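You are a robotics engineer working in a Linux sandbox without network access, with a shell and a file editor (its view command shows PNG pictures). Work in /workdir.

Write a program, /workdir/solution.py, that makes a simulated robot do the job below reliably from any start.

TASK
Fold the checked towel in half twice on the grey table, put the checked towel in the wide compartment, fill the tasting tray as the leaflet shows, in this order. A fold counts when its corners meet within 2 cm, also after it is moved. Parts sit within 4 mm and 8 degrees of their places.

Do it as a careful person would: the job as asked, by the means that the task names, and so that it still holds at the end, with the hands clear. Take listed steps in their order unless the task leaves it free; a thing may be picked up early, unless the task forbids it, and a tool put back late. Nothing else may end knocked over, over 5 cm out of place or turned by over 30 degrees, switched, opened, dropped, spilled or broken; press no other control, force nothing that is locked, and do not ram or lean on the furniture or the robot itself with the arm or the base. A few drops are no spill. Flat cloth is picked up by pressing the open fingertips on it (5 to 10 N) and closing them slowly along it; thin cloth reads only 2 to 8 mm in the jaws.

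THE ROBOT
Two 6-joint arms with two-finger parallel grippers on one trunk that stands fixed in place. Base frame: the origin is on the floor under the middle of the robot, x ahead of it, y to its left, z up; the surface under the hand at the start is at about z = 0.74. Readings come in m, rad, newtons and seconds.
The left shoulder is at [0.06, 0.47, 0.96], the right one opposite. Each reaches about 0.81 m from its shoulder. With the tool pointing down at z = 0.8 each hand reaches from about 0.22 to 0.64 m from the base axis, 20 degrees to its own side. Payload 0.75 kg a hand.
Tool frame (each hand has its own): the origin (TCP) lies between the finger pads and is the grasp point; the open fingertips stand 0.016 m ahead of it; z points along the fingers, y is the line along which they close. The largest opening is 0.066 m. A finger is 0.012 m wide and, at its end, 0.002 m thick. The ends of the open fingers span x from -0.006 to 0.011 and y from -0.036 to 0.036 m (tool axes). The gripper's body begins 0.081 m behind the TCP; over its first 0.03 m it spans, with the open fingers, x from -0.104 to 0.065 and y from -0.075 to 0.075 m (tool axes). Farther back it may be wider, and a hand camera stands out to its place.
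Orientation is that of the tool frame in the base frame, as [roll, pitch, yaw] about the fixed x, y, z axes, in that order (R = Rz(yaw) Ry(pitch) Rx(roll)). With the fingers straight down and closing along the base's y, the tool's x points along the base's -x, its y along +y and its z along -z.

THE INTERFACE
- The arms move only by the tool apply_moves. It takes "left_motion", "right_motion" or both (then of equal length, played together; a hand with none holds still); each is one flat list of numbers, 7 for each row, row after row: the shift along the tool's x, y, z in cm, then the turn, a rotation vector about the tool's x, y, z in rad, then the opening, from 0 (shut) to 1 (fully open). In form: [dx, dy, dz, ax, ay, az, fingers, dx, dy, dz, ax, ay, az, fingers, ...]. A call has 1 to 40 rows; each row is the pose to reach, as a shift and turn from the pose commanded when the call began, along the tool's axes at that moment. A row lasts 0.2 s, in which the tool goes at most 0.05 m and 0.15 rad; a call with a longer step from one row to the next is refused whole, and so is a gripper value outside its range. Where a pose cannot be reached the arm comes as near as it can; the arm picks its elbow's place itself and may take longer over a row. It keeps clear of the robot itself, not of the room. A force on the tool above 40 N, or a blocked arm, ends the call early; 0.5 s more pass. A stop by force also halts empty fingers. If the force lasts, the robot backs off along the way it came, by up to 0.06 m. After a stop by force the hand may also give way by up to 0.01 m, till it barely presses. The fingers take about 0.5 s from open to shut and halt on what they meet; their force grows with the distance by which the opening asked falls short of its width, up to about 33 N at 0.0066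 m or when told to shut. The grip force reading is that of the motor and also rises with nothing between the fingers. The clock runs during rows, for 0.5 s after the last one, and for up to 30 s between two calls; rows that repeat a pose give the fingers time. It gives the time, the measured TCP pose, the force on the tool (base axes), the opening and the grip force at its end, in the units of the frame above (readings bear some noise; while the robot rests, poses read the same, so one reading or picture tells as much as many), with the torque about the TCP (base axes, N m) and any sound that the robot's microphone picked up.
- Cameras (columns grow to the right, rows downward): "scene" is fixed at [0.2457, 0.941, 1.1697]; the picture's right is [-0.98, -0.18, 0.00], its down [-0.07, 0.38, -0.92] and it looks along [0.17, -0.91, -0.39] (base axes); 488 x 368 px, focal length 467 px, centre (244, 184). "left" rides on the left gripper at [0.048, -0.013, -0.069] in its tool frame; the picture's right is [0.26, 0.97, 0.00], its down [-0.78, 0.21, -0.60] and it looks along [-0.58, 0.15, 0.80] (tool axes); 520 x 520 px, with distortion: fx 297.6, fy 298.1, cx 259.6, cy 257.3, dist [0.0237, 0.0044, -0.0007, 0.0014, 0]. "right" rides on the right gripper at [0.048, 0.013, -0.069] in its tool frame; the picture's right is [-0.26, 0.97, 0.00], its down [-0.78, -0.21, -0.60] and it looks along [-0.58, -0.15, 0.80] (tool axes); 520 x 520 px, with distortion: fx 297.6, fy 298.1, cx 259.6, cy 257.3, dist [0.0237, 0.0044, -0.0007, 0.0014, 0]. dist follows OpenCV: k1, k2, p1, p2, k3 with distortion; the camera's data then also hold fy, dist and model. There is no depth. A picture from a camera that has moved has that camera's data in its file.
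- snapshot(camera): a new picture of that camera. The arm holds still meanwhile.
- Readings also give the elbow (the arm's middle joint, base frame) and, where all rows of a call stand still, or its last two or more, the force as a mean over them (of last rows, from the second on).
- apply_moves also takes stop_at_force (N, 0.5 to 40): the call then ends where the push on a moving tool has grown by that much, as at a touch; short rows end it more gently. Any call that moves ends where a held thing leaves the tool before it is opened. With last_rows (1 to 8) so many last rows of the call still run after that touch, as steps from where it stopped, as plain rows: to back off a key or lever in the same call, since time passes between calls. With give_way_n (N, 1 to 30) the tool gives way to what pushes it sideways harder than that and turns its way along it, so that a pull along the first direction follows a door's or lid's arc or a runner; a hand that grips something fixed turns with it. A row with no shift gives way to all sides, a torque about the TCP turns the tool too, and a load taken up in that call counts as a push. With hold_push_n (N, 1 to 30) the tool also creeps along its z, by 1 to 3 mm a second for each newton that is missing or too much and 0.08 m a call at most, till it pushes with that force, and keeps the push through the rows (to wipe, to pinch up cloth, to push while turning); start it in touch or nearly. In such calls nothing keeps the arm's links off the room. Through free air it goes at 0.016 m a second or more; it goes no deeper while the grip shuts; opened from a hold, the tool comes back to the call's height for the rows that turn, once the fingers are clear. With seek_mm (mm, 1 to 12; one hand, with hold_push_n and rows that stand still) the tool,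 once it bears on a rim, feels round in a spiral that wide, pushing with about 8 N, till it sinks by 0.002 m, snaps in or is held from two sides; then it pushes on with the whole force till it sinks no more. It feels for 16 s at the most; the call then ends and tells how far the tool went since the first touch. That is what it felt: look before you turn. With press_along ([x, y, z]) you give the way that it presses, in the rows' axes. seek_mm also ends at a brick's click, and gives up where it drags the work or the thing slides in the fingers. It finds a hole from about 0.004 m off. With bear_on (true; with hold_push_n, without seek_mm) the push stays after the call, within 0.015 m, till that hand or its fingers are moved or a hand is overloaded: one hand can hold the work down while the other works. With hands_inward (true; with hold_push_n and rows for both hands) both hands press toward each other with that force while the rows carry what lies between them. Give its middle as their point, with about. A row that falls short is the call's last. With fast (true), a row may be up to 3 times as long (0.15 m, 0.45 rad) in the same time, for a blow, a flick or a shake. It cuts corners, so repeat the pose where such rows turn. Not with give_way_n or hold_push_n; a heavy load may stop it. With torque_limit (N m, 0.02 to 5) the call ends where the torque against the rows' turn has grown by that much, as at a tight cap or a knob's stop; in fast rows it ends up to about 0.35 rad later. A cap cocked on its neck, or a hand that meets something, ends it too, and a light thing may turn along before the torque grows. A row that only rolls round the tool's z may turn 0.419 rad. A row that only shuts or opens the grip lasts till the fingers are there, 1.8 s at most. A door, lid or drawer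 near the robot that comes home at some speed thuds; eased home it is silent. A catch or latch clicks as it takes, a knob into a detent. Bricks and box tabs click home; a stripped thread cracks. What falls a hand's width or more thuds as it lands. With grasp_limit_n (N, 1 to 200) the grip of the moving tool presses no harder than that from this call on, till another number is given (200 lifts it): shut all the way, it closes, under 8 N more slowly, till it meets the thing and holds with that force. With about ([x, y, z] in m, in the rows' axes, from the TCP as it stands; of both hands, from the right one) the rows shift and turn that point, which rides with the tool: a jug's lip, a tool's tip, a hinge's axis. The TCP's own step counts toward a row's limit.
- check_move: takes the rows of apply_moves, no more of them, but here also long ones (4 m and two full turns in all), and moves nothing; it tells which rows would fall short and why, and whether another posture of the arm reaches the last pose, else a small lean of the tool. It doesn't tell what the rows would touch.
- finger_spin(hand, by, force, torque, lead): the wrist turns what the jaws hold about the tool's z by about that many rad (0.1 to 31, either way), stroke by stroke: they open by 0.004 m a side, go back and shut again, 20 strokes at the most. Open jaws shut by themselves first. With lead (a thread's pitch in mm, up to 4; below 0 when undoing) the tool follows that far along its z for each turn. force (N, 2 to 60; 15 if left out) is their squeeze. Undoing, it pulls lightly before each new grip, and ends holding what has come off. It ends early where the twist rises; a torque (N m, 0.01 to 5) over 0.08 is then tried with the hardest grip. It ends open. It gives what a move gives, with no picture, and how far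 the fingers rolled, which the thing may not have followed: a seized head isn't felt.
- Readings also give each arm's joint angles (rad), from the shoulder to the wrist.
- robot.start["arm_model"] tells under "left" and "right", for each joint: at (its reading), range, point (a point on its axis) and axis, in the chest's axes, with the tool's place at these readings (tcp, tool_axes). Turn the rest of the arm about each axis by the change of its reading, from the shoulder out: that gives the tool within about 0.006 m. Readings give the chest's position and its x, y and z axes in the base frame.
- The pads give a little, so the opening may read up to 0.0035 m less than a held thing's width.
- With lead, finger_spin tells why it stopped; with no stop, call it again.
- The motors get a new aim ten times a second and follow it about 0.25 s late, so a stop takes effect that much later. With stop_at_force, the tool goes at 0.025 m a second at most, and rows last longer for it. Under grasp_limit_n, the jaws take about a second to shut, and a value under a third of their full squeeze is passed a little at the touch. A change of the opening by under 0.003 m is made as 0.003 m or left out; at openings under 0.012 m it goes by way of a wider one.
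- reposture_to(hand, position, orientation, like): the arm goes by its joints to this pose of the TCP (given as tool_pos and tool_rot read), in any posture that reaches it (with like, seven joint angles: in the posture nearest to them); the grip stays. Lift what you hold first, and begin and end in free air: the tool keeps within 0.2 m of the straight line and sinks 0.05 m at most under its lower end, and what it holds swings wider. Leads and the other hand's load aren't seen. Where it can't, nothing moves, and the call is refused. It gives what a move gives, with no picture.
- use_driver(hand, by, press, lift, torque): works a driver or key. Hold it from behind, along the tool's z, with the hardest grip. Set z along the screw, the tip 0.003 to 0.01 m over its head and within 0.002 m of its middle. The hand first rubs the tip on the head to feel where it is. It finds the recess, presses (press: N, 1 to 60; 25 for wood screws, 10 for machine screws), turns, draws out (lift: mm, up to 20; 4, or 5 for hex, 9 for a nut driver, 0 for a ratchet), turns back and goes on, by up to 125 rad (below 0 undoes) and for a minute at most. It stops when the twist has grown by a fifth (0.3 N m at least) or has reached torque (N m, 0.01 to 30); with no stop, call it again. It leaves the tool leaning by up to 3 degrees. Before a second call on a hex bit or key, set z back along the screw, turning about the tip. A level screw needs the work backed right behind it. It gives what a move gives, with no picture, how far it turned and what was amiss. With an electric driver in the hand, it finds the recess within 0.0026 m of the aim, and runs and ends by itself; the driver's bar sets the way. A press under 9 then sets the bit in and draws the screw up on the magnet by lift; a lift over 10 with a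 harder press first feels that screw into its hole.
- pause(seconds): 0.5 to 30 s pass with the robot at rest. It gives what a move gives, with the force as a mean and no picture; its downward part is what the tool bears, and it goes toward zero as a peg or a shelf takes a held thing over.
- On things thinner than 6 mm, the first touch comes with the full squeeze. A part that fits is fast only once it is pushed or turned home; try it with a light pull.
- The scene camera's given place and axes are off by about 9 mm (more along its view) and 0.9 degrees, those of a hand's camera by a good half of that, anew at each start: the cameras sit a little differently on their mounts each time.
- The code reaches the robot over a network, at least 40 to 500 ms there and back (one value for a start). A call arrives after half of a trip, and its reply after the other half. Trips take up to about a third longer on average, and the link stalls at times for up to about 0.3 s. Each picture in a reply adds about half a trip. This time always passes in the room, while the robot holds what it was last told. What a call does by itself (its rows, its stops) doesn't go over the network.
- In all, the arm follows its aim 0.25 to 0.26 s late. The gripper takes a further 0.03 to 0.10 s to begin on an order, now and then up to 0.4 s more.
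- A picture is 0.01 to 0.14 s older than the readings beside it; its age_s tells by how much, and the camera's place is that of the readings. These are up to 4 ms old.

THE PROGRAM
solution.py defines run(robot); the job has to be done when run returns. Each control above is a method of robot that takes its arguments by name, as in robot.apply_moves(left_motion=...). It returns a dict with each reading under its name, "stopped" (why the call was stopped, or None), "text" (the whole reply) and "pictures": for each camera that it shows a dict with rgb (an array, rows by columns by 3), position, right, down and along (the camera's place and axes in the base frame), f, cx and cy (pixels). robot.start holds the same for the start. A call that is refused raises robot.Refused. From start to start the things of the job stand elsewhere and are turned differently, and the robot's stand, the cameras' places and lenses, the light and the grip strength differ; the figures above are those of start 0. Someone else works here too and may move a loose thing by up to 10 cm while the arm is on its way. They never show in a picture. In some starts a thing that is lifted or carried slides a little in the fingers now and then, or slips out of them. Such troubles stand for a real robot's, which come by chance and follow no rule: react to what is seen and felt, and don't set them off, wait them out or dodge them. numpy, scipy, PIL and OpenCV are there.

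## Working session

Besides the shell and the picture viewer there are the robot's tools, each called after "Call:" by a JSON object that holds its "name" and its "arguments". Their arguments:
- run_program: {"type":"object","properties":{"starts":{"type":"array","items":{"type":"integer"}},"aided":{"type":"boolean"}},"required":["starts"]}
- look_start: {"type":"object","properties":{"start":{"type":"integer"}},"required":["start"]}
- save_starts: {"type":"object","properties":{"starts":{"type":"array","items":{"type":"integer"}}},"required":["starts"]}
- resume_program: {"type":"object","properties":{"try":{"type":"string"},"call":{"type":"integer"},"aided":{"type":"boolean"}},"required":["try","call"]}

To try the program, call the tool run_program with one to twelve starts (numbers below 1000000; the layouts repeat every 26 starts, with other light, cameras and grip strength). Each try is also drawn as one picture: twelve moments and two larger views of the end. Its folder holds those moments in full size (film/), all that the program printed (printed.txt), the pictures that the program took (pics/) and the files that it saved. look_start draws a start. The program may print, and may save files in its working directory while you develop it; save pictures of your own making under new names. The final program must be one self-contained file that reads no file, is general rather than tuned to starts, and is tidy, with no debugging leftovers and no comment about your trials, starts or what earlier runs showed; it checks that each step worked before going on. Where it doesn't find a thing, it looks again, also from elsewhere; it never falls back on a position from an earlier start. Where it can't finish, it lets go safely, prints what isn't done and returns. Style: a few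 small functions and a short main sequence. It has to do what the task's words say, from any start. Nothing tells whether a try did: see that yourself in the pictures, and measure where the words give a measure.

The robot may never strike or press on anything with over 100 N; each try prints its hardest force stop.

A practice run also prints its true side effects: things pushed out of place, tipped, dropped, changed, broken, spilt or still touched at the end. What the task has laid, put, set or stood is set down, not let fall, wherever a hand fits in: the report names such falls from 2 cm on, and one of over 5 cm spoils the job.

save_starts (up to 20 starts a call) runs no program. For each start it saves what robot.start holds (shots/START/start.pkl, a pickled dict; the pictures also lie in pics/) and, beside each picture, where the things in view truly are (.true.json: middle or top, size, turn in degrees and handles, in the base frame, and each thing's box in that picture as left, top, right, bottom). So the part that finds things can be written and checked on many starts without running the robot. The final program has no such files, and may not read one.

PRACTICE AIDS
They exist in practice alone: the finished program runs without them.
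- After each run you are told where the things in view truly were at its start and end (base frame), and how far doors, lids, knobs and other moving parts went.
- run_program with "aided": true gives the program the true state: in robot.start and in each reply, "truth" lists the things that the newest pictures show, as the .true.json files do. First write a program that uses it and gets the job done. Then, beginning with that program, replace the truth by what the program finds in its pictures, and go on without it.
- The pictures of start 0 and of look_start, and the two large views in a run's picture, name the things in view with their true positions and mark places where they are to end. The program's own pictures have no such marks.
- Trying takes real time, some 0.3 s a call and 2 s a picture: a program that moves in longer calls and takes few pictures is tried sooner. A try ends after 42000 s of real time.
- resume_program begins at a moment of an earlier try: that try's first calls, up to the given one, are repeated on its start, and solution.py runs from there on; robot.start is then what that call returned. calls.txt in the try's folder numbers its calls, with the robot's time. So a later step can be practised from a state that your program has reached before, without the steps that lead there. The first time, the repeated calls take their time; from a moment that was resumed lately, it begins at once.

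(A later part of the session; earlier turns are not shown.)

Call:
{"name": "run_program", "arguments": {"starts": [1,6,8,10,11,12,13,15,17,19,22,23], "aided": true}}

```text
start 1: the program ran to its end; ended at 143 s after 89 calls; force stops 0; side effects: none; picture: runs/038_start1/film.png
truly, at the start (base frame, m): checked towel middle [0.48, 0.02, 0.741], its own corners [[0.328, -0.19, 0.741], [0.629, -0.183, 0.741], [0.625, 0.22, 0.741], [0.324, 0.213, 0.742]], 100% lying open; grey table top [0.585, -0.05, 0.74], turned -90.0 degrees; wide compartment top [0.41, -0.396, 0.748], turned -90.0 degrees; honey pot middle [0.614, 0.449, 0.77], turned -18.0 degrees; honey dipper middle [0.644, 0.265, 0.803], turned -70.0 degrees; pot lid middle [0.452, 0.298, 0.753], turned -119.0 degrees; pale honey jar middle [0.333, 0.37, 0.765], turned 72.0 degrees; amber honey jar middle [0.756, 0.31, 0.765], turned 130.0 degrees; dark honey jar middle [0.284, 0.282, 0.765], turned 132.0 degrees; tasting tray middle [0.41, -0.355, 0.755], turned -90.0 degrees; folded teal t-shirt middle [0.44, 1.047, 0.771], turned -89.0 degrees
truly, at the end (base frame, m): checked towel middle [0.408, -0.392, 0.756], its own corners [[0.327, -0.312, 0.754], [0.323, -0.307, 0.752], [0.321, -0.31, 0.75], [0.326, -0.32, 0.749]], 24% lying open; grey table top [0.585, -0.05, 0.74], turned -90.0 degrees; wide compartment top [0.41, -0.396, 0.748], turned -90.0 degrees; honey pot middle [0.614, 0.449, 0.77], turned -18.0 degrees; honey dipper middle [0.644, 0.265, 0.803], turned -70.0 degrees; pot lid middle [0.452, 0.298, 0.753], turned -119.0 degrees; pale honey jar middle [0.333, 0.37, 0.765], turned 72.0 degrees; amber honey jar middle [0.756, 0.31, 0.765], turned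 130.0 degrees; dark honey jar middle [0.284, 0.282, 0.765], turned 132.0 degrees; tasting tray middle [0.41, -0.355, 0.755], turned -90.0 degrees; dipper stand middle [0.644, 0.265, 0.755], turned -70.0 degrees

start 6: the program ran to its end; ended at 134 s after 89 calls; force stops 0; side effects: none; picture: runs/038_start6/film.png
truly, at the start (base frame, m): checked towel middle [0.556, 0.013, 0.741], its own corners [[0.4, -0.194, 0.741], [0.701, -0.193, 0.741], [0.706, 0.209, 0.741], [0.404, 0.209, 0.742]], 100% lying open; grey table top [0.685, -0.05, 0.74], turned -90.0 degrees; wide compartment top [0.51, -0.396, 0.748], turned -90.0 degrees; honey pot middle [0.712, 0.362, 0.77], turned -171.0 degrees; honey dipper middle [0.719, 0.259, 0.803], turned -101.0 degrees; pot lid middle [0.537, 0.307, 0.753], turned -68.0 degrees; pale honey jar middle [0.455, 0.451, 0.765], turned -21.0 degrees; amber honey jar middle [0.452, 0.299, 0.765], turned -83.0 degrees; dark honey jar middle [0.384, 0.385, 0.765], turned -101.0 degrees; tasting tray middle [0.51, -0.355, 0.755], turned -90.0 degrees
truly, at the end (base frame, m): checked towel middle [0.503, -0.396, 0.755], its own corners [[0.411, -0.327, 0.759], [0.411, -0.321, 0.752], [0.408, -0.321, 0.75], [0.421, -0.316, 0.749]], 25% lying open; grey table top [0.685, -0.05, 0.74], turned -90.0 degrees; wide compartment top [0.51, -0.396, 0.748], turned -90.0 degrees; honey pot middle [0.712, 0.362, 0.77], turned -171.0 degrees; honey dipper middle [0.719, 0.259, 0.803], turned -101.0 degrees; pot lid middle [0.537, 0.307, 0.753], turned -68.0 degrees; pale honey jar middle [0.455, 0.451, 0.765], turned -21.0 degrees; amber honey jar middle [0.452, 0.299, 0.765], turned -83.0 degrees; dark honey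 jar middle [0.384, 0.385, 0.765], turned -101.0 degrees; tasting tray middle [0.51, -0.355, 0.755], turned -90.0 degrees; dipper stand middle [0.719, 0.259, 0.755], turned -101.0 degrees; tray leaflet middle [0.866, -0.03, 0.873], turned -73.0 degrees

start 8: the program ran to its end; ended at 135 s after 83 calls; force stops 0; side effects: none; picture: runs/038_start8/film.png
truly, at the start (base frame, m): checked towel middle [0.38, 0.028, 0.741], its own corners [[0.225, -0.179, 0.741], [0.526, -0.177, 0.741], [0.529, 0.225, 0.741], [0.227, 0.223, 0.742]], 100% lying open; grey table top [0.585, -0.05, 0.74], turned -90.0 degrees; wide compartment top [0.41, -0.396, 0.748], turned -90.0 degrees; honey pot middle [0.63, 0.374, 0.77], turned 82.0 degrees; honey dipper middle [0.668, 0.259, 0.803], turned -72.0 degrees; pot lid middle [0.385, 0.382, 0.753], turned -141.0 degrees; pale honey jar middle [0.503, 0.323, 0.765], turned 35.0 degrees; amber honey jar middle [0.291, 0.337, 0.765], turned -97.0 degrees; dark honey jar middle [0.299, 0.424, 0.765], turned 160.0 degrees; tasting tray middle [0.41, -0.355, 0.755], turned -90.0 degrees; folded teal t-shirt middle [0.44, 1.047, 0.771], turned -89.0 degrees; folded teal t-shirt middle [0.432, 1.05, 0.75], turned -91.0 degrees
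truly, at the end (base frame, m): checked towel middle [0.398, -0.397, 0.755], its own corners [[0.305, -0.328, 0.754], [0.305, -0.318, 0.75], [0.3, -0.326, 0.75], [0.31, -0.325, 0.749]], 26% lying open; grey table top [0.585, -0.05, 0.74], turned -90.0 degrees; wide compartment top [0.41, -0.396, 0.748], turned -90.0 degrees; honey pot middle [0.63, 0.374, 0.77], turned 82.0 degrees; pot lid middle [0.385, 0.382, 0.753], turned -141.0 degrees; pale honey jar middle [0.503, 0.323, 0.765], turned 35.0 degrees; amber honey jar middle [0.291, 0.337, 0.765], turned -97.0 degrees; dark honey jar middle [0.299, 0.424, 0.765], turned 160.0 degrees; tasting tray middle [0.41, -0.355, 0.755], turned -90.0 degrees

start 10: the program ran to its end; ended at 145 s after 85 calls; force stops 0; side effects: none; picture: runs/038_start10/film.png
truly, at the start (base frame, m): checked towel middle [0.452, 0.021, 0.741], its own corners [[0.284, -0.176, 0.741], [0.585, -0.193, 0.741], [0.613, 0.209, 0.741], [0.312, 0.226, 0.742]], 100% lying open; grey table top [0.585, -0.05, 0.74], turned -90.0 degrees; wide compartment top [0.41, -0.396, 0.748], turned -90.0 degrees; honey pot middle [0.518, 0.412, 0.77], turned 23.0 degrees; honey dipper middle [0.709, 0.218, 0.803], turned -79.0 degrees; pot lid middle [0.411, 0.337, 0.753], turned -27.0 degrees; pale honey jar middle [0.432, 0.421, 0.765], turned -64.0 degrees; amber honey jar middle [0.3, 0.295, 0.765], turned 69.0 degrees; dark honey jar middle [0.354, 0.461, 0.765], turned -122.0 degrees; tasting tray middle [0.41, -0.355, 0.755], turned -90.0 degrees
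truly, at the end (base frame, m): checked towel middle [0.405, -0.391, 0.755], its own corners [[0.319, -0.328, 0.756], [0.315, -0.311, 0.752], [0.314, -0.31, 0.75], [0.325, -0.301, 0.749]], 25% lying open; grey table top [0.585, -0.05, 0.74], turned -90.0 degrees; wide compartment top [0.41, -0.396, 0.748], turned -90.0 degrees; honey pot middle [0.518, 0.412, 0.77], turned 23.0 degrees; honey dipper middle [0.709, 0.218, 0.803], turned -79.0 degrees; pot lid middle [0.411, 0.337, 0.753], turned -27.0 degrees; pale honey jar middle [0.432, 0.421, 0.765], turned -64.0 degrees; amber honey jar middle [0.3, 0.295, 0.765], turned 69.0 degrees; dark honey jar middle [0.354, 0.461, 0.765], turned -122.0 degrees; tasting tray middle [0.41, -0.355, 0.755], turned -90.0 degrees; dipper stand middle [0.709, 0.218, 0.755], turned -79.0 degrees; tray leaflet middle [0.76, -0.054, 0.873], turned -89.0 degrees

start 11: the program ran to its end; ended at 139 s after 85 calls; force stops 0; side effects: none; picture: runs/038_start11/film.png
truly, at the start (base frame, m): checked towel middle [0.427, 0.018, 0.741], its own corners [[0.266, -0.185, 0.741], [0.568, -0.191, 0.741], [0.581, 0.211, 0.741], [0.28, 0.217, 0.742]], 100% lying open; grey table top [0.585, -0.05, 0.74], turned -90.0 degrees; wide compartment top [0.41, -0.396, 0.748], turned -90.0 degrees; honey pot middle [0.707, 0.265, 0.77], turned 35.0 degrees; honey dipper middle [0.589, 0.307, 0.803], turned -94.0 degrees; pot lid middle [0.451, 0.29, 0.753], turned -8.0 degrees; pale honey jar middle [0.381, 0.463, 0.765], turned -114.0 degrees; amber honey jar middle [0.36, 0.35, 0.765], turned 134.0 degrees; dark honey jar middle [0.257, 0.417, 0.765], turned 152.0 degrees; dipper stand middle [0.589, 0.307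, 0.755], turned -94.0 degrees; tasting tray middle [0.41, -0.355, 0.755], turned -90.0 degrees; tray leaflet middle [0.73, -0.164, 0.873], turned -95.0 degrees
truly, at the end (base frame, m): checked towel middle [0.405, -0.4, 0.753], its own corners [[0.313, -0.329, 0.754], [0.311, -0.32, 0.751], [0.308, -0.324, 0.75], [0.316, -0.329, 0.749]], 27% lying open; grey table top [0.585, -0.05, 0.74], turned -90.0 degrees; wide compartment top [0.41, -0.396, 0.748], turned -90.0 degrees; honey pot middle [0.707, 0.265, 0.77], turned 35.0 degrees; honey dipper middle [0.589, 0.307, 0.803], turned -94.0 degrees; pot lid middle [0.451, 0.29, 0.753], turned -8.0 degrees; pale honey jar middle [0.381, 0.463, 0.765], turned -114.0 degrees; amber honey jar middle [0.36, 0.35, 0.765], turned 134.0 degrees; dark honey jar middle [0.257, 0.417, 0.765], turned 152.0 degrees; tasting tray middle [0.41, -0.355, 0.755], turned -90.0 degrees; dipper stand middle [0.589, 0.307, 0.755], turned -94.0 degrees; tray leaflet middle [0.73, -0.164, 0.873], turned -95.0 degrees

start 12: the program ran to its end; ended at 130 s after 84 calls; force stops 0; side effects: none; picture: runs/038_start12/film.png
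truly, at the start (base frame, m): checked towel middle [0.43, 0.017, 0.741], its own corners [[0.268, -0.185, 0.741], [0.569, -0.193, 0.741], [0.585, 0.209, 0.741], [0.284, 0.217, 0.742]], 100% lying open; grey table top [0.585, -0.05, 0.74], turned -90.0 degrees; wide compartment top [0.41, -0.396, 0.748], turned -90.0 degrees; honey pot middle [0.705, 0.286, 0.77], turned -153.0 degrees; honey dipper middle [0.655, 0.168, 0.803], turned -121.0 degrees; pot lid middle [0.473, 0.356, 0.753], turned 59.0 degrees; pale honey jar middle [0.351, 0.438, 0.765], turned 7.0 degrees; amber honey jar middle [0.562, 0.395, 0.765], turned -128.0 degrees; dark honey jar middle [0.337, 0.318, 0.765], turned -52.0 degrees; tasting tray middle [0.41, -0.355, 0.755], turned -90.0 degrees; dipper stand middle [0.655, 0.168, 0.755], turned -121.0 degrees
truly, at the end (base frame, m): checked towel middle [0.405, -0.397, 0.754], its own corners [[0.316, -0.322, 0.755], [0.321, -0.309, 0.753], [0.311, -0.319, 0.75], [0.318, -0.319, 0.749]], 26% lying open; grey table top [0.585, -0.05, 0.74], turned -90.0 degrees; wide compartment top [0.41, -0.396, 0.748], turned -90.0 degrees; honey pot middle [0.705, 0.286, 0.77], turned -153.0 degrees; honey dipper middle [0.655, 0.168, 0.803], turned -121.0 degrees; pot lid middle [0.473, 0.356, 0.753], turned 59.0 degrees; pale honey jar middle [0.351, 0.438, 0.765], turned 7.0 degrees; amber honey jar middle [0.562, 0.395, 0.765], turned -128.0 degrees; dark honey jar middle [0.337, 0.318, 0.765], turned -52.0 degrees; tasting tray middle [0.41, -0.355, 0.755], turned -90.0 degrees; dipper stand middle [0.655, 0.168, 0.755], turned -121.0 degrees; tray leaflet middle [0.756, -0.189, 0.873], turned -91.0 degrees

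start 13: the program ran to its end; ended at 162 s after 83 calls; force stops 0; side effects: none; picture: runs/038_start13/film.png
truly, at the start (base frame, m): checked towel middle [0.456, 0.018, 0.741], its own corners [[0.299, -0.188, 0.741], [0.6, -0.189, 0.741], [0.606, 0.214, 0.741], [0.305, 0.215, 0.742]], 100% lying open; grey table top [0.635, -0.05, 0.74], turned -90.0 degrees; wide compartment top [0.46, -0.396, 0.748], turned -90.0 degrees; honey pot middle [0.667, 0.388, 0.77], turned -155.0 degrees; honey dipper middle [0.64, 0.294, 0.803], turned -81.0 degrees; pot lid middle [0.325, 0.292, 0.753], turned 178.0 degrees; pale honey jar middle [0.531, 0.342, 0.765], turned -159.0 degrees; amber honey jar middle [0.325, 0.473, 0.765], turned 145.0 degrees; dark honey jar middle [0.371, 0.39, 0.765], turned -33.0 degrees; folded teal t-shirt middle [0.49, 1.047, 0.771], turned -89.0 degrees; folded teal t-shirt middle [0.482, 1.05, 0.75], turned -91.0 degrees
truly, at the end (base frame, m): checked towel middle [0.457, -0.399, 0.753], its own corners [[0.358, -0.331, 0.754], [0.361, -0.32, 0.751], [0.359, -0.329, 0.75], [0.367, -0.334, 0.749]], 27% lying open; grey table top [0.635, -0.05, 0.74], turned -90.0 degrees; wide compartment top [0.46, -0.396, 0.748], turned -90.0 degrees; honey pot middle [0.667, 0.388, 0.77], turned -155.0 degrees; honey dipper middle [0.64, 0.294, 0.803], turned -81.0 degrees; pot lid middle [0.325, 0.292, 0.753], turned 178.0 degrees; pale honey jar middle [0.531, 0.342, 0.765], turned -159.0 degrees; amber honey jar middle [0.325, 0.473, 0.765], turned 145.0 degrees; dark honey jar middle [0.371, 0.39, 0.765], turned -33.0 degrees; tasting tray middle [0.46, -0.355, 0.755], turned -90.0 degrees; tray leaflet middle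 [0.807, 0.014, 0.873], turned -89.0 degrees

start 15: the program ran to its end; ended at 135 s after 82 calls; force stops 0; side effects: none; picture: runs/038_start15/film.png
truly, at the start (base frame, m): checked towel middle [0.42, 0.031, 0.741], its own corners [[0.262, -0.174, 0.741], [0.563, -0.177, 0.741], [0.572, 0.226, 0.741], [0.27, 0.229, 0.742]], 100% lying open; grey table top [0.585, -0.05, 0.74], turned -90.0 degrees; wide compartment top [0.41, -0.396, 0.748], turned -90.0 degrees; honey pot middle [0.497, 0.292, 0.77], turned 97.0 degrees; honey dipper middle [0.697, 0.149, 0.803], turned -92.0 degrees; pot lid middle [0.33, 0.325, 0.753], turned -164.0 degrees; pale honey jar middle [0.675, 0.376, 0.765], turned 8.0 degrees; amber honey jar middle [0.401, 0.475, 0.765], turned -90.0 degrees; dark honey jar middle [0.289, 0.435, 0.765], turned 162.0 degrees; dipper stand middle [0.697, 0.149, 0.755], turned -92.0 degrees; tasting tray middle [0.41, -0.355, 0.755], turned -90.0 degrees
truly, at the end (base frame, m): checked towel middle [0.41, -0.393, 0.756], its own corners [[0.312, -0.334, 0.753], [0.314, -0.319, 0.75], [0.317, -0.329, 0.749], [0.329, -0.324, 0.749]], 24% lying open; grey table top [0.585, -0.05, 0.74], turned -90.0 degrees; wide compartment top [0.41, -0.396, 0.748], turned -90.0 degrees; honey pot middle [0.497, 0.292, 0.77], turned 97.0 degrees; pot lid middle [0.33, 0.325, 0.753], turned -164.0 degrees; pale honey jar middle [0.675, 0.376, 0.765], turned 8.0 degrees; amber honey jar middle [0.401, 0.475, 0.765], turned -90.0 degrees; dark honey jar middle [0.289, 0.435, 0.765], turned 162.0 degrees; tasting tray middle [0.41, -0.355, 0.755], turned -90.0 degrees; tray leaflet middle [0.739, -0.207, 0.873], turned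 -92.0 degrees

start 17: the program ran to its end; ended at 128 s after 82 calls; force stops 0; side effects: none; picture: runs/038_start17/film.png
truly, at the start (base frame, m): checked towel middle [0.484, -0.037, 0.741], its own corners [[0.326, -0.243, 0.741], [0.628, -0.244, 0.741], [0.635, 0.158, 0.741], [0.334, 0.16, 0.742]], 100% lying open; grey table top [0.635, -0.1, 0.74], turned -90.0 degrees; wide compartment top [0.46, -0.446, 0.748], turned -90.0 degrees; honey pot middle [0.521, 0.413, 0.77], turned -81.0 degrees; honey dipper middle [0.683, 0.183, 0.803], turned -72.0 degrees; pot lid middle [0.527, 0.272, 0.753], turned -164.0 degrees; pale honey jar middle [0.408, 0.313, 0.765], turned 177.0 degrees; amber honey jar middle [0.334, 0.268, 0.765], turned 162.0 degrees; dark honey jar middle [0.689, 0.263, 0.765], turned -5.0 degrees; folded teal t-shirt middle [0.49, 0.997, 0.771], turned -89.0 degrees; tasting tray middle [0.46, -0.405, 0.755], turned -90.0 degrees; folded teal t-shirt middle [0.482, 1.0, 0.75], turned -91.0 degrees
truly, at the end (base frame, m): checked towel middle [0.454, -0.444, 0.755], its own corners [[0.369, -0.366, 0.754], [0.367, -0.36, 0.753], [0.361, -0.366, 0.75], [0.37, -0.365, 0.749]], 25% lying open; grey table top [0.635, -0.1, 0.74], turned -90.0 degrees; wide compartment top [0.46, -0.446, 0.748], turned -90.0 degrees; honey pot middle [0.521, 0.413, 0.77], turned -81.0 degrees; honey dipper middle [0.683, 0.183, 0.803], turned -72.0 degrees; pot lid middle [0.527, 0.272, 0.753], turned -164.0 degrees; amber honey jar middle [0.334, 0.268, 0.765], turned 162.0 degrees; dark honey jar middle [0.689, 0.263, 0.765], turned -5.0 degrees; tasting tray middle [0.46, -0.405, 0.755], turned -90.0 degrees; dipper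 stand middle [0.683, 0.183, 0.755], turned -72.0 degrees; tray leaflet middle [0.813, -0.201, 0.873], turned -70.0 degrees

start 19: the program ran to its end; ended at 155 s after 96 calls; force stops 0; side effects: none; picture: runs/038_start19/film.png
truly, at the start (base frame, m): checked towel middle [0.503, 0.022, 0.741], its own corners [[0.34, -0.179, 0.741], [0.641, -0.189, 0.741], [0.659, 0.214, 0.741], [0.358, 0.223, 0.742]], 100% lying open; grey table top [0.685, -0.05, 0.74], turned -90.0 degrees; wide compartment top [0.51, -0.396, 0.748], turned -90.0 degrees; honey pot middle [0.368, 0.444, 0.77], turned -122.0 degrees; honey dipper middle [0.713, 0.193, 0.803], turned -105.0 degrees; pot lid middle [0.696, 0.387, 0.753], turned -136.0 degrees; pale honey jar middle [0.472, 0.427, 0.765], turned 177.0 degrees; amber honey jar middle [0.375, 0.267, 0.765], turned 135.0 degrees; dark honey jar middle [0.473, 0.288, 0.765], turned 29.0 degrees; dipper stand middle [0.713, 0.193, 0.755], turned -105.0 degrees
truly, at the end (base frame, m): checked towel middle [0.506, -0.396, 0.754], its own corners [[0.412, -0.328, 0.754], [0.411, -0.32, 0.751], [0.407, -0.328, 0.75], [0.416, -0.326, 0.749]], 25% lying open; grey table top [0.685, -0.05, 0.74], turned -90.0 degrees; wide compartment top [0.51, -0.396, 0.748], turned -90.0 degrees; honey pot middle [0.368, 0.444, 0.77], turned -122.0 degrees; honey dipper middle [0.713, 0.193, 0.803], turned -105.0 degrees; pot lid middle [0.696, 0.387, 0.753], turned -136.0 degrees; pale honey jar middle [0.472, 0.427, 0.765], turned 177.0 degrees; amber honey jar middle [0.375, 0.267, 0.765], turned 135.0 degrees; dark honey jar middle [0.473, 0.288, 0.765], turned 29.0 degrees; tasting tray middle [0.51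, -0.355, 0.755], turned -90.0 degrees; dipper stand middle [0.713, 0.193, 0.755], turned -105.0 degrees; tray leaflet middle [0.833, -0.1, 0.873], turned -95.0 degrees

start 22: the program ran to its end; ended at 151 s after 84 calls; force stops 0; side effects: none; picture: runs/038_start22/film.png
truly, at the start (base frame, m): checked towel middle [0.449, 0.027, 0.741], its own corners [[0.291, -0.178, 0.741], [0.593, -0.18, 0.741], [0.6, 0.222, 0.741], [0.299, 0.224, 0.742]], 100% lying open; grey table top [0.585, -0.05, 0.74], turned -90.0 degrees; wide compartment top [0.41, -0.396, 0.748], turned -90.0 degrees; honey pot middle [0.571, 0.44, 0.77], turned -158.0 degrees; honey dipper middle [0.546, 0.279, 0.803], turned -129.0 degrees; pot lid middle [0.343, 0.496, 0.753], turned -29.0 degrees; pale honey jar middle [0.446, 0.304, 0.765], turned 145.0 degrees; amber honey jar middle [0.28, 0.29, 0.765], turned -104.0 degrees; dark honey jar middle [0.463, 0.44, 0.765], turned 158.0 degrees; dipper stand middle [0.546, 0.279, 0.755], turned -129.0 degrees; tasting tray middle [0.41, -0.355, 0.755], turned -90.0 degrees; tray leaflet middle [0.743, -0.077, 0.873], turned -85.0 degrees
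truly, at the end (base frame, m): checked towel middle [0.404, -0.4, 0.754], its own corners [[0.314, -0.327, 0.754], [0.311, -0.319, 0.751], [0.308, -0.326, 0.75], [0.315, -0.331, 0.749]], 27% lying open; grey table top [0.585, -0.05, 0.74], turned -90.0 degrees; wide compartment top [0.41, -0.396, 0.748], turned -90.0 degrees; pot lid middle [0.343, 0.496, 0.753], turned -29.0 degrees; pale honey jar middle [0.446, 0.304, 0.765], turned 145.0 degrees; amber honey jar middle [0.28, 0.29, 0.765], turned -104.0 degrees; dark honey jar middle [0.463, 0.44, 0.765], turned 158.0 degrees; tasting tray middle [0.41, -0.355, 0.755], turned -90.0 degrees; tray leaflet middle [0.743, -0.077, 0.873], turned -85.0 degrees

start 23: the program ran to its end; ended at 130 s after 83 calls; force stops 0; side effects: none; picture: runs/038_start23/film.png
truly, at the start (base frame, m): checked towel middle [0.453, 0.015, 0.741], its own corners [[0.293, -0.189, 0.741], [0.595, -0.194, 0.741], [0.606, 0.209, 0.741], [0.305, 0.214, 0.742]], 100% lying open; grey table top [0.585, -0.05, 0.74], turned -90.0 degrees; wide compartment top [0.41, -0.396, 0.748], turned -90.0 degrees; honey pot middle [0.395, 0.306, 0.77], turned 70.0 degrees; honey dipper middle [0.638, 0.308, 0.803], turned -99.0 degrees; pot lid middle [0.519, 0.385, 0.753], turned -43.0 degrees; pale honey jar middle [0.682, 0.172, 0.765], turned 170.0 degrees; amber honey jar middle [0.512, 0.279, 0.765], turned -84.0 degrees; dark honey jar middle [0.285, 0.299, 0.765], turned 34.0 degrees; tasting tray middle [0.41, -0.355, 0.755], turned -90.0 degrees; dipper stand middle [0.638, 0.308, 0.755], turned -99.0 degrees
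truly, at the end (base frame, m): checked towel middle [0.411, -0.397, 0.754], its own corners [[0.312, -0.324, 0.754], [0.317, -0.316, 0.752], [0.319, -0.323, 0.75], [0.328, -0.324, 0.749]], 26% lying open; grey table top [0.585, -0.05, 0.74], turned -90.0 degrees; wide compartment top [0.41, -0.396, 0.748], turned -90.0 degrees; honey pot middle [0.395, 0.306, 0.77], turned 70.0 degrees; honey dipper middle [0.638, 0.308, 0.803], turned -99.0 degrees; pale honey jar middle [0.682, 0.172, 0.765], turned 170.0 degrees; dark honey jar middle [0.285, 0.299, 0.765], turned 34.0 degrees; tasting tray middle [0.41, -0.355, 0.755], turned -90.0 degrees; dipper stand middle [0.638, 0.308, 0.755], turned -99.0 degrees
```

```bash
cd /workdir/dev; python3 fl.py 038; python3 sp.py 038; grep "AGAIN\|Trace\|Error" ../runs/038*/out.txt
```

```text
 038 10 10N ov 51.7 61.7 in 81.2 69.2 | Fz  9.8 15.6 rise 0.5 d   6 -10 w 6.5 3.7 v 33 [ 16] -7,-2 8,-1 -2,-7 
 038 17 10N ov 49.9 58.2 in 79.6 69.9 | Fz 11.7  7.8 rise 1.0 d   4  -2 w 4.6 4.4 v 32 [ 14] 1,-9 11,-8 0,-7 
 038  6 10N ov 48.2 55.5 in 80.3 71.6 | Fz 11.3 11.2 rise 0.3 d   9  -8 w 4.6 4.5 v 34 [ 13] 1,-5 11,-5 -2,-8 
 038 13 10N ov 49.5 56.8 in 82.9 74.2 | Fz 11.7  6.5 rise 0.8 d   6  -3 w 4.9 4.6 v 30 [ 16] 0,0 11,-3 -4,-7 
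 038 15 10N ov 47.2 53.5 in 83.4 74.7 | Fz  9.5 12.5 rise 0.7 d   1  -7 w 5.9 5.6 v 40 [ 23] 3,4 16,0 -6,-5 
 038 11 10N ov 50.2 56.5 in 81.7 74.9 | Fz  7.2  8.3 rise 0.7 d   4  -2 w 4.5 4.5 v 32 [ 13] 4,-9 10,-5 -3,-5 
 038  8 10N ov 46.6 54.9 in 85.0 75.3 | Fz 12.1 23.6 rise 0.5 d   5 -14 w 6.2 4.3 v 32 [ 14] 2,-8 12,-7 0,-8 
 038 23 10N ov 49.8 55.0 in 82.2 75.4 | Fz  9.5  7.9 rise 1.1 d   1   1 w 4.4 4.4 v 32 [ 20] -2,12 13,1 -6,-4 
 038  1 10N ov 49.4 54.6 in 82.9 76.1 | Fz  7.2 10.5 rise 0.8 d   4   0 w 4.3 4.1 v 30 [ 23] 5,-7 10,-2 -12,-3 
 038 22 10N ov 50.4 55.8 in 82.9 76.2 | Fz 11.1  7.2 rise 0.8 d   5   1 w 4.6 4.4 v 30 [ 16] 5,-6 11,-5 -5,-5 
 038 12 10N ov 49.7 56.0 in 83.4 76.6 | Fz  5.8  5.3 rise 1.0 d   3  -1 w 4.6 4.6 v 32 [ 16] 8,-11 13,-8 -1,-6 
 038 19 10N ov 50.8 56.1 in 83.7 78.0 | Fz 13.5 12.9 rise 1.0 d   8  -5 w 3.8 3.6 v 34 [ 18] 3,-8 14,-9 -4,-5 
AT_(0.0018, 0.003) 038  6 ov 49 45 | rise -0.3 Fz 14 13 dy  -3 | w  7.7  4.8  4.6 sq  8 | hem 123 118 111| c0   2, -5 c1  -5, -9 c3   5,  8 S 20 [15>18] 
AT_(0.0018, 0.003) 038 10 ov 41 44 | rise -0.5 Fz 13 14 dy  -4 | w  7.6  3.4  3.7 sq  7 | hem 139 129 111| c0   4,-11 c1   0, -8 c3   4, 11 S 22 [15>29] 
AT_(0.0018, 0.003) 038 12 ov 57 46 | rise -0.2 Fz 13 13 dy  -3 | w  6.7  3.5  3.5 sq 31 | hem 120 120 117| c0  -3, -9 c1   1, -2 c3   0,  2 S 11 [15>14] 
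AT_(0.0018, 0.003) 038 15 ov 57 47 | rise -0.0 Fz 12 10 dy  -2 | w  7.9  4.3  4.6 sq  5 | hem 115 110 105| c0  -2, -7 c1  -3, -5 c3   5, 10 S 18 [21>20] 
AT_(0.0018, 0.003) 038 19 ov 56 47 | rise  0.4 Fz 13 12 dy  -7 | w  3.8  3.6  3.6 sq 33 | hem 112 110 110| c0   1, -3 c1  -3, -6 c3   3,  5 S 13 [17> 9] 
AT_(0.0018, 0.003) 038 23 ov 51 44 | rise -0.3 Fz 13 12 dy  -3 | w  6.4  3.7  3.7 sq 33 | hem 115 116 114| c0   5, -0 c1  -2, -6 c3   4,  4 S 12 [19>17] 
AT_(0.0027, 0.0035) 038  1 ov 66 45 | rise  0.5 Fz 14 20 dy  -8 | w  9.4  8.3  8.3 sq 31 | hem 118 127 126| c0  -1, -6 c1   0, -6 c3   1,  4 S 10 [23>14] 
AT_(0.0027, 0.0035) 038  8 ov 53 49 | rise  0.8 Fz 13 13 dy  -5 | w  7.0  3.5  3.5 sq 33 | hem 115 113 111| c0  -1, -3 c1  -1, -3 c3   2,  1 S  5 [13>11] 
AT_(0.0027, 0.0035) 038 11 ov 58 49 | rise  0.4 Fz 13 16 dy  -6 | w  9.0  3.8  3.8 sq 33 | hem 110 115 110| c0  -4, -9 c1  -2, -5 c3   2, -3 S 10 [11>10] 
AT_(0.0027, 0.0035) 038 13 ov 55 49 | rise  0.6 Fz 14 13 dy  -5 | w  6.6  3.8  3.8 sq 32 | hem 105 110 107| c0  -1, -1 c1  -1, -1 c3   0, -1 S  1 [15>15] 
AT_(0.0027, 0.0035) 038 17 ov 51 47 | rise  0.6 Fz 14 12 dy  -4 | w  8.4  7.3  7.3 sq 31 | hem 125 124 124| c0  -1, -1 c1  -2, -4 c3   1,  1 S  6 [13> 9] 
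AT_(0.0027, 0.0035) 038 22 ov 58 46 | rise  0.4 Fz 13 16 dy  -5 | w  7.4  4.8  4.7 sq  7 | hem 111 116 115| c0  -1, -5 c1  -2, -3 c3   2, -0 S  6 [15>13] 
../runs/038_start19/out.txt:   AGAIN 69 the towel has slipped while it was turned
```

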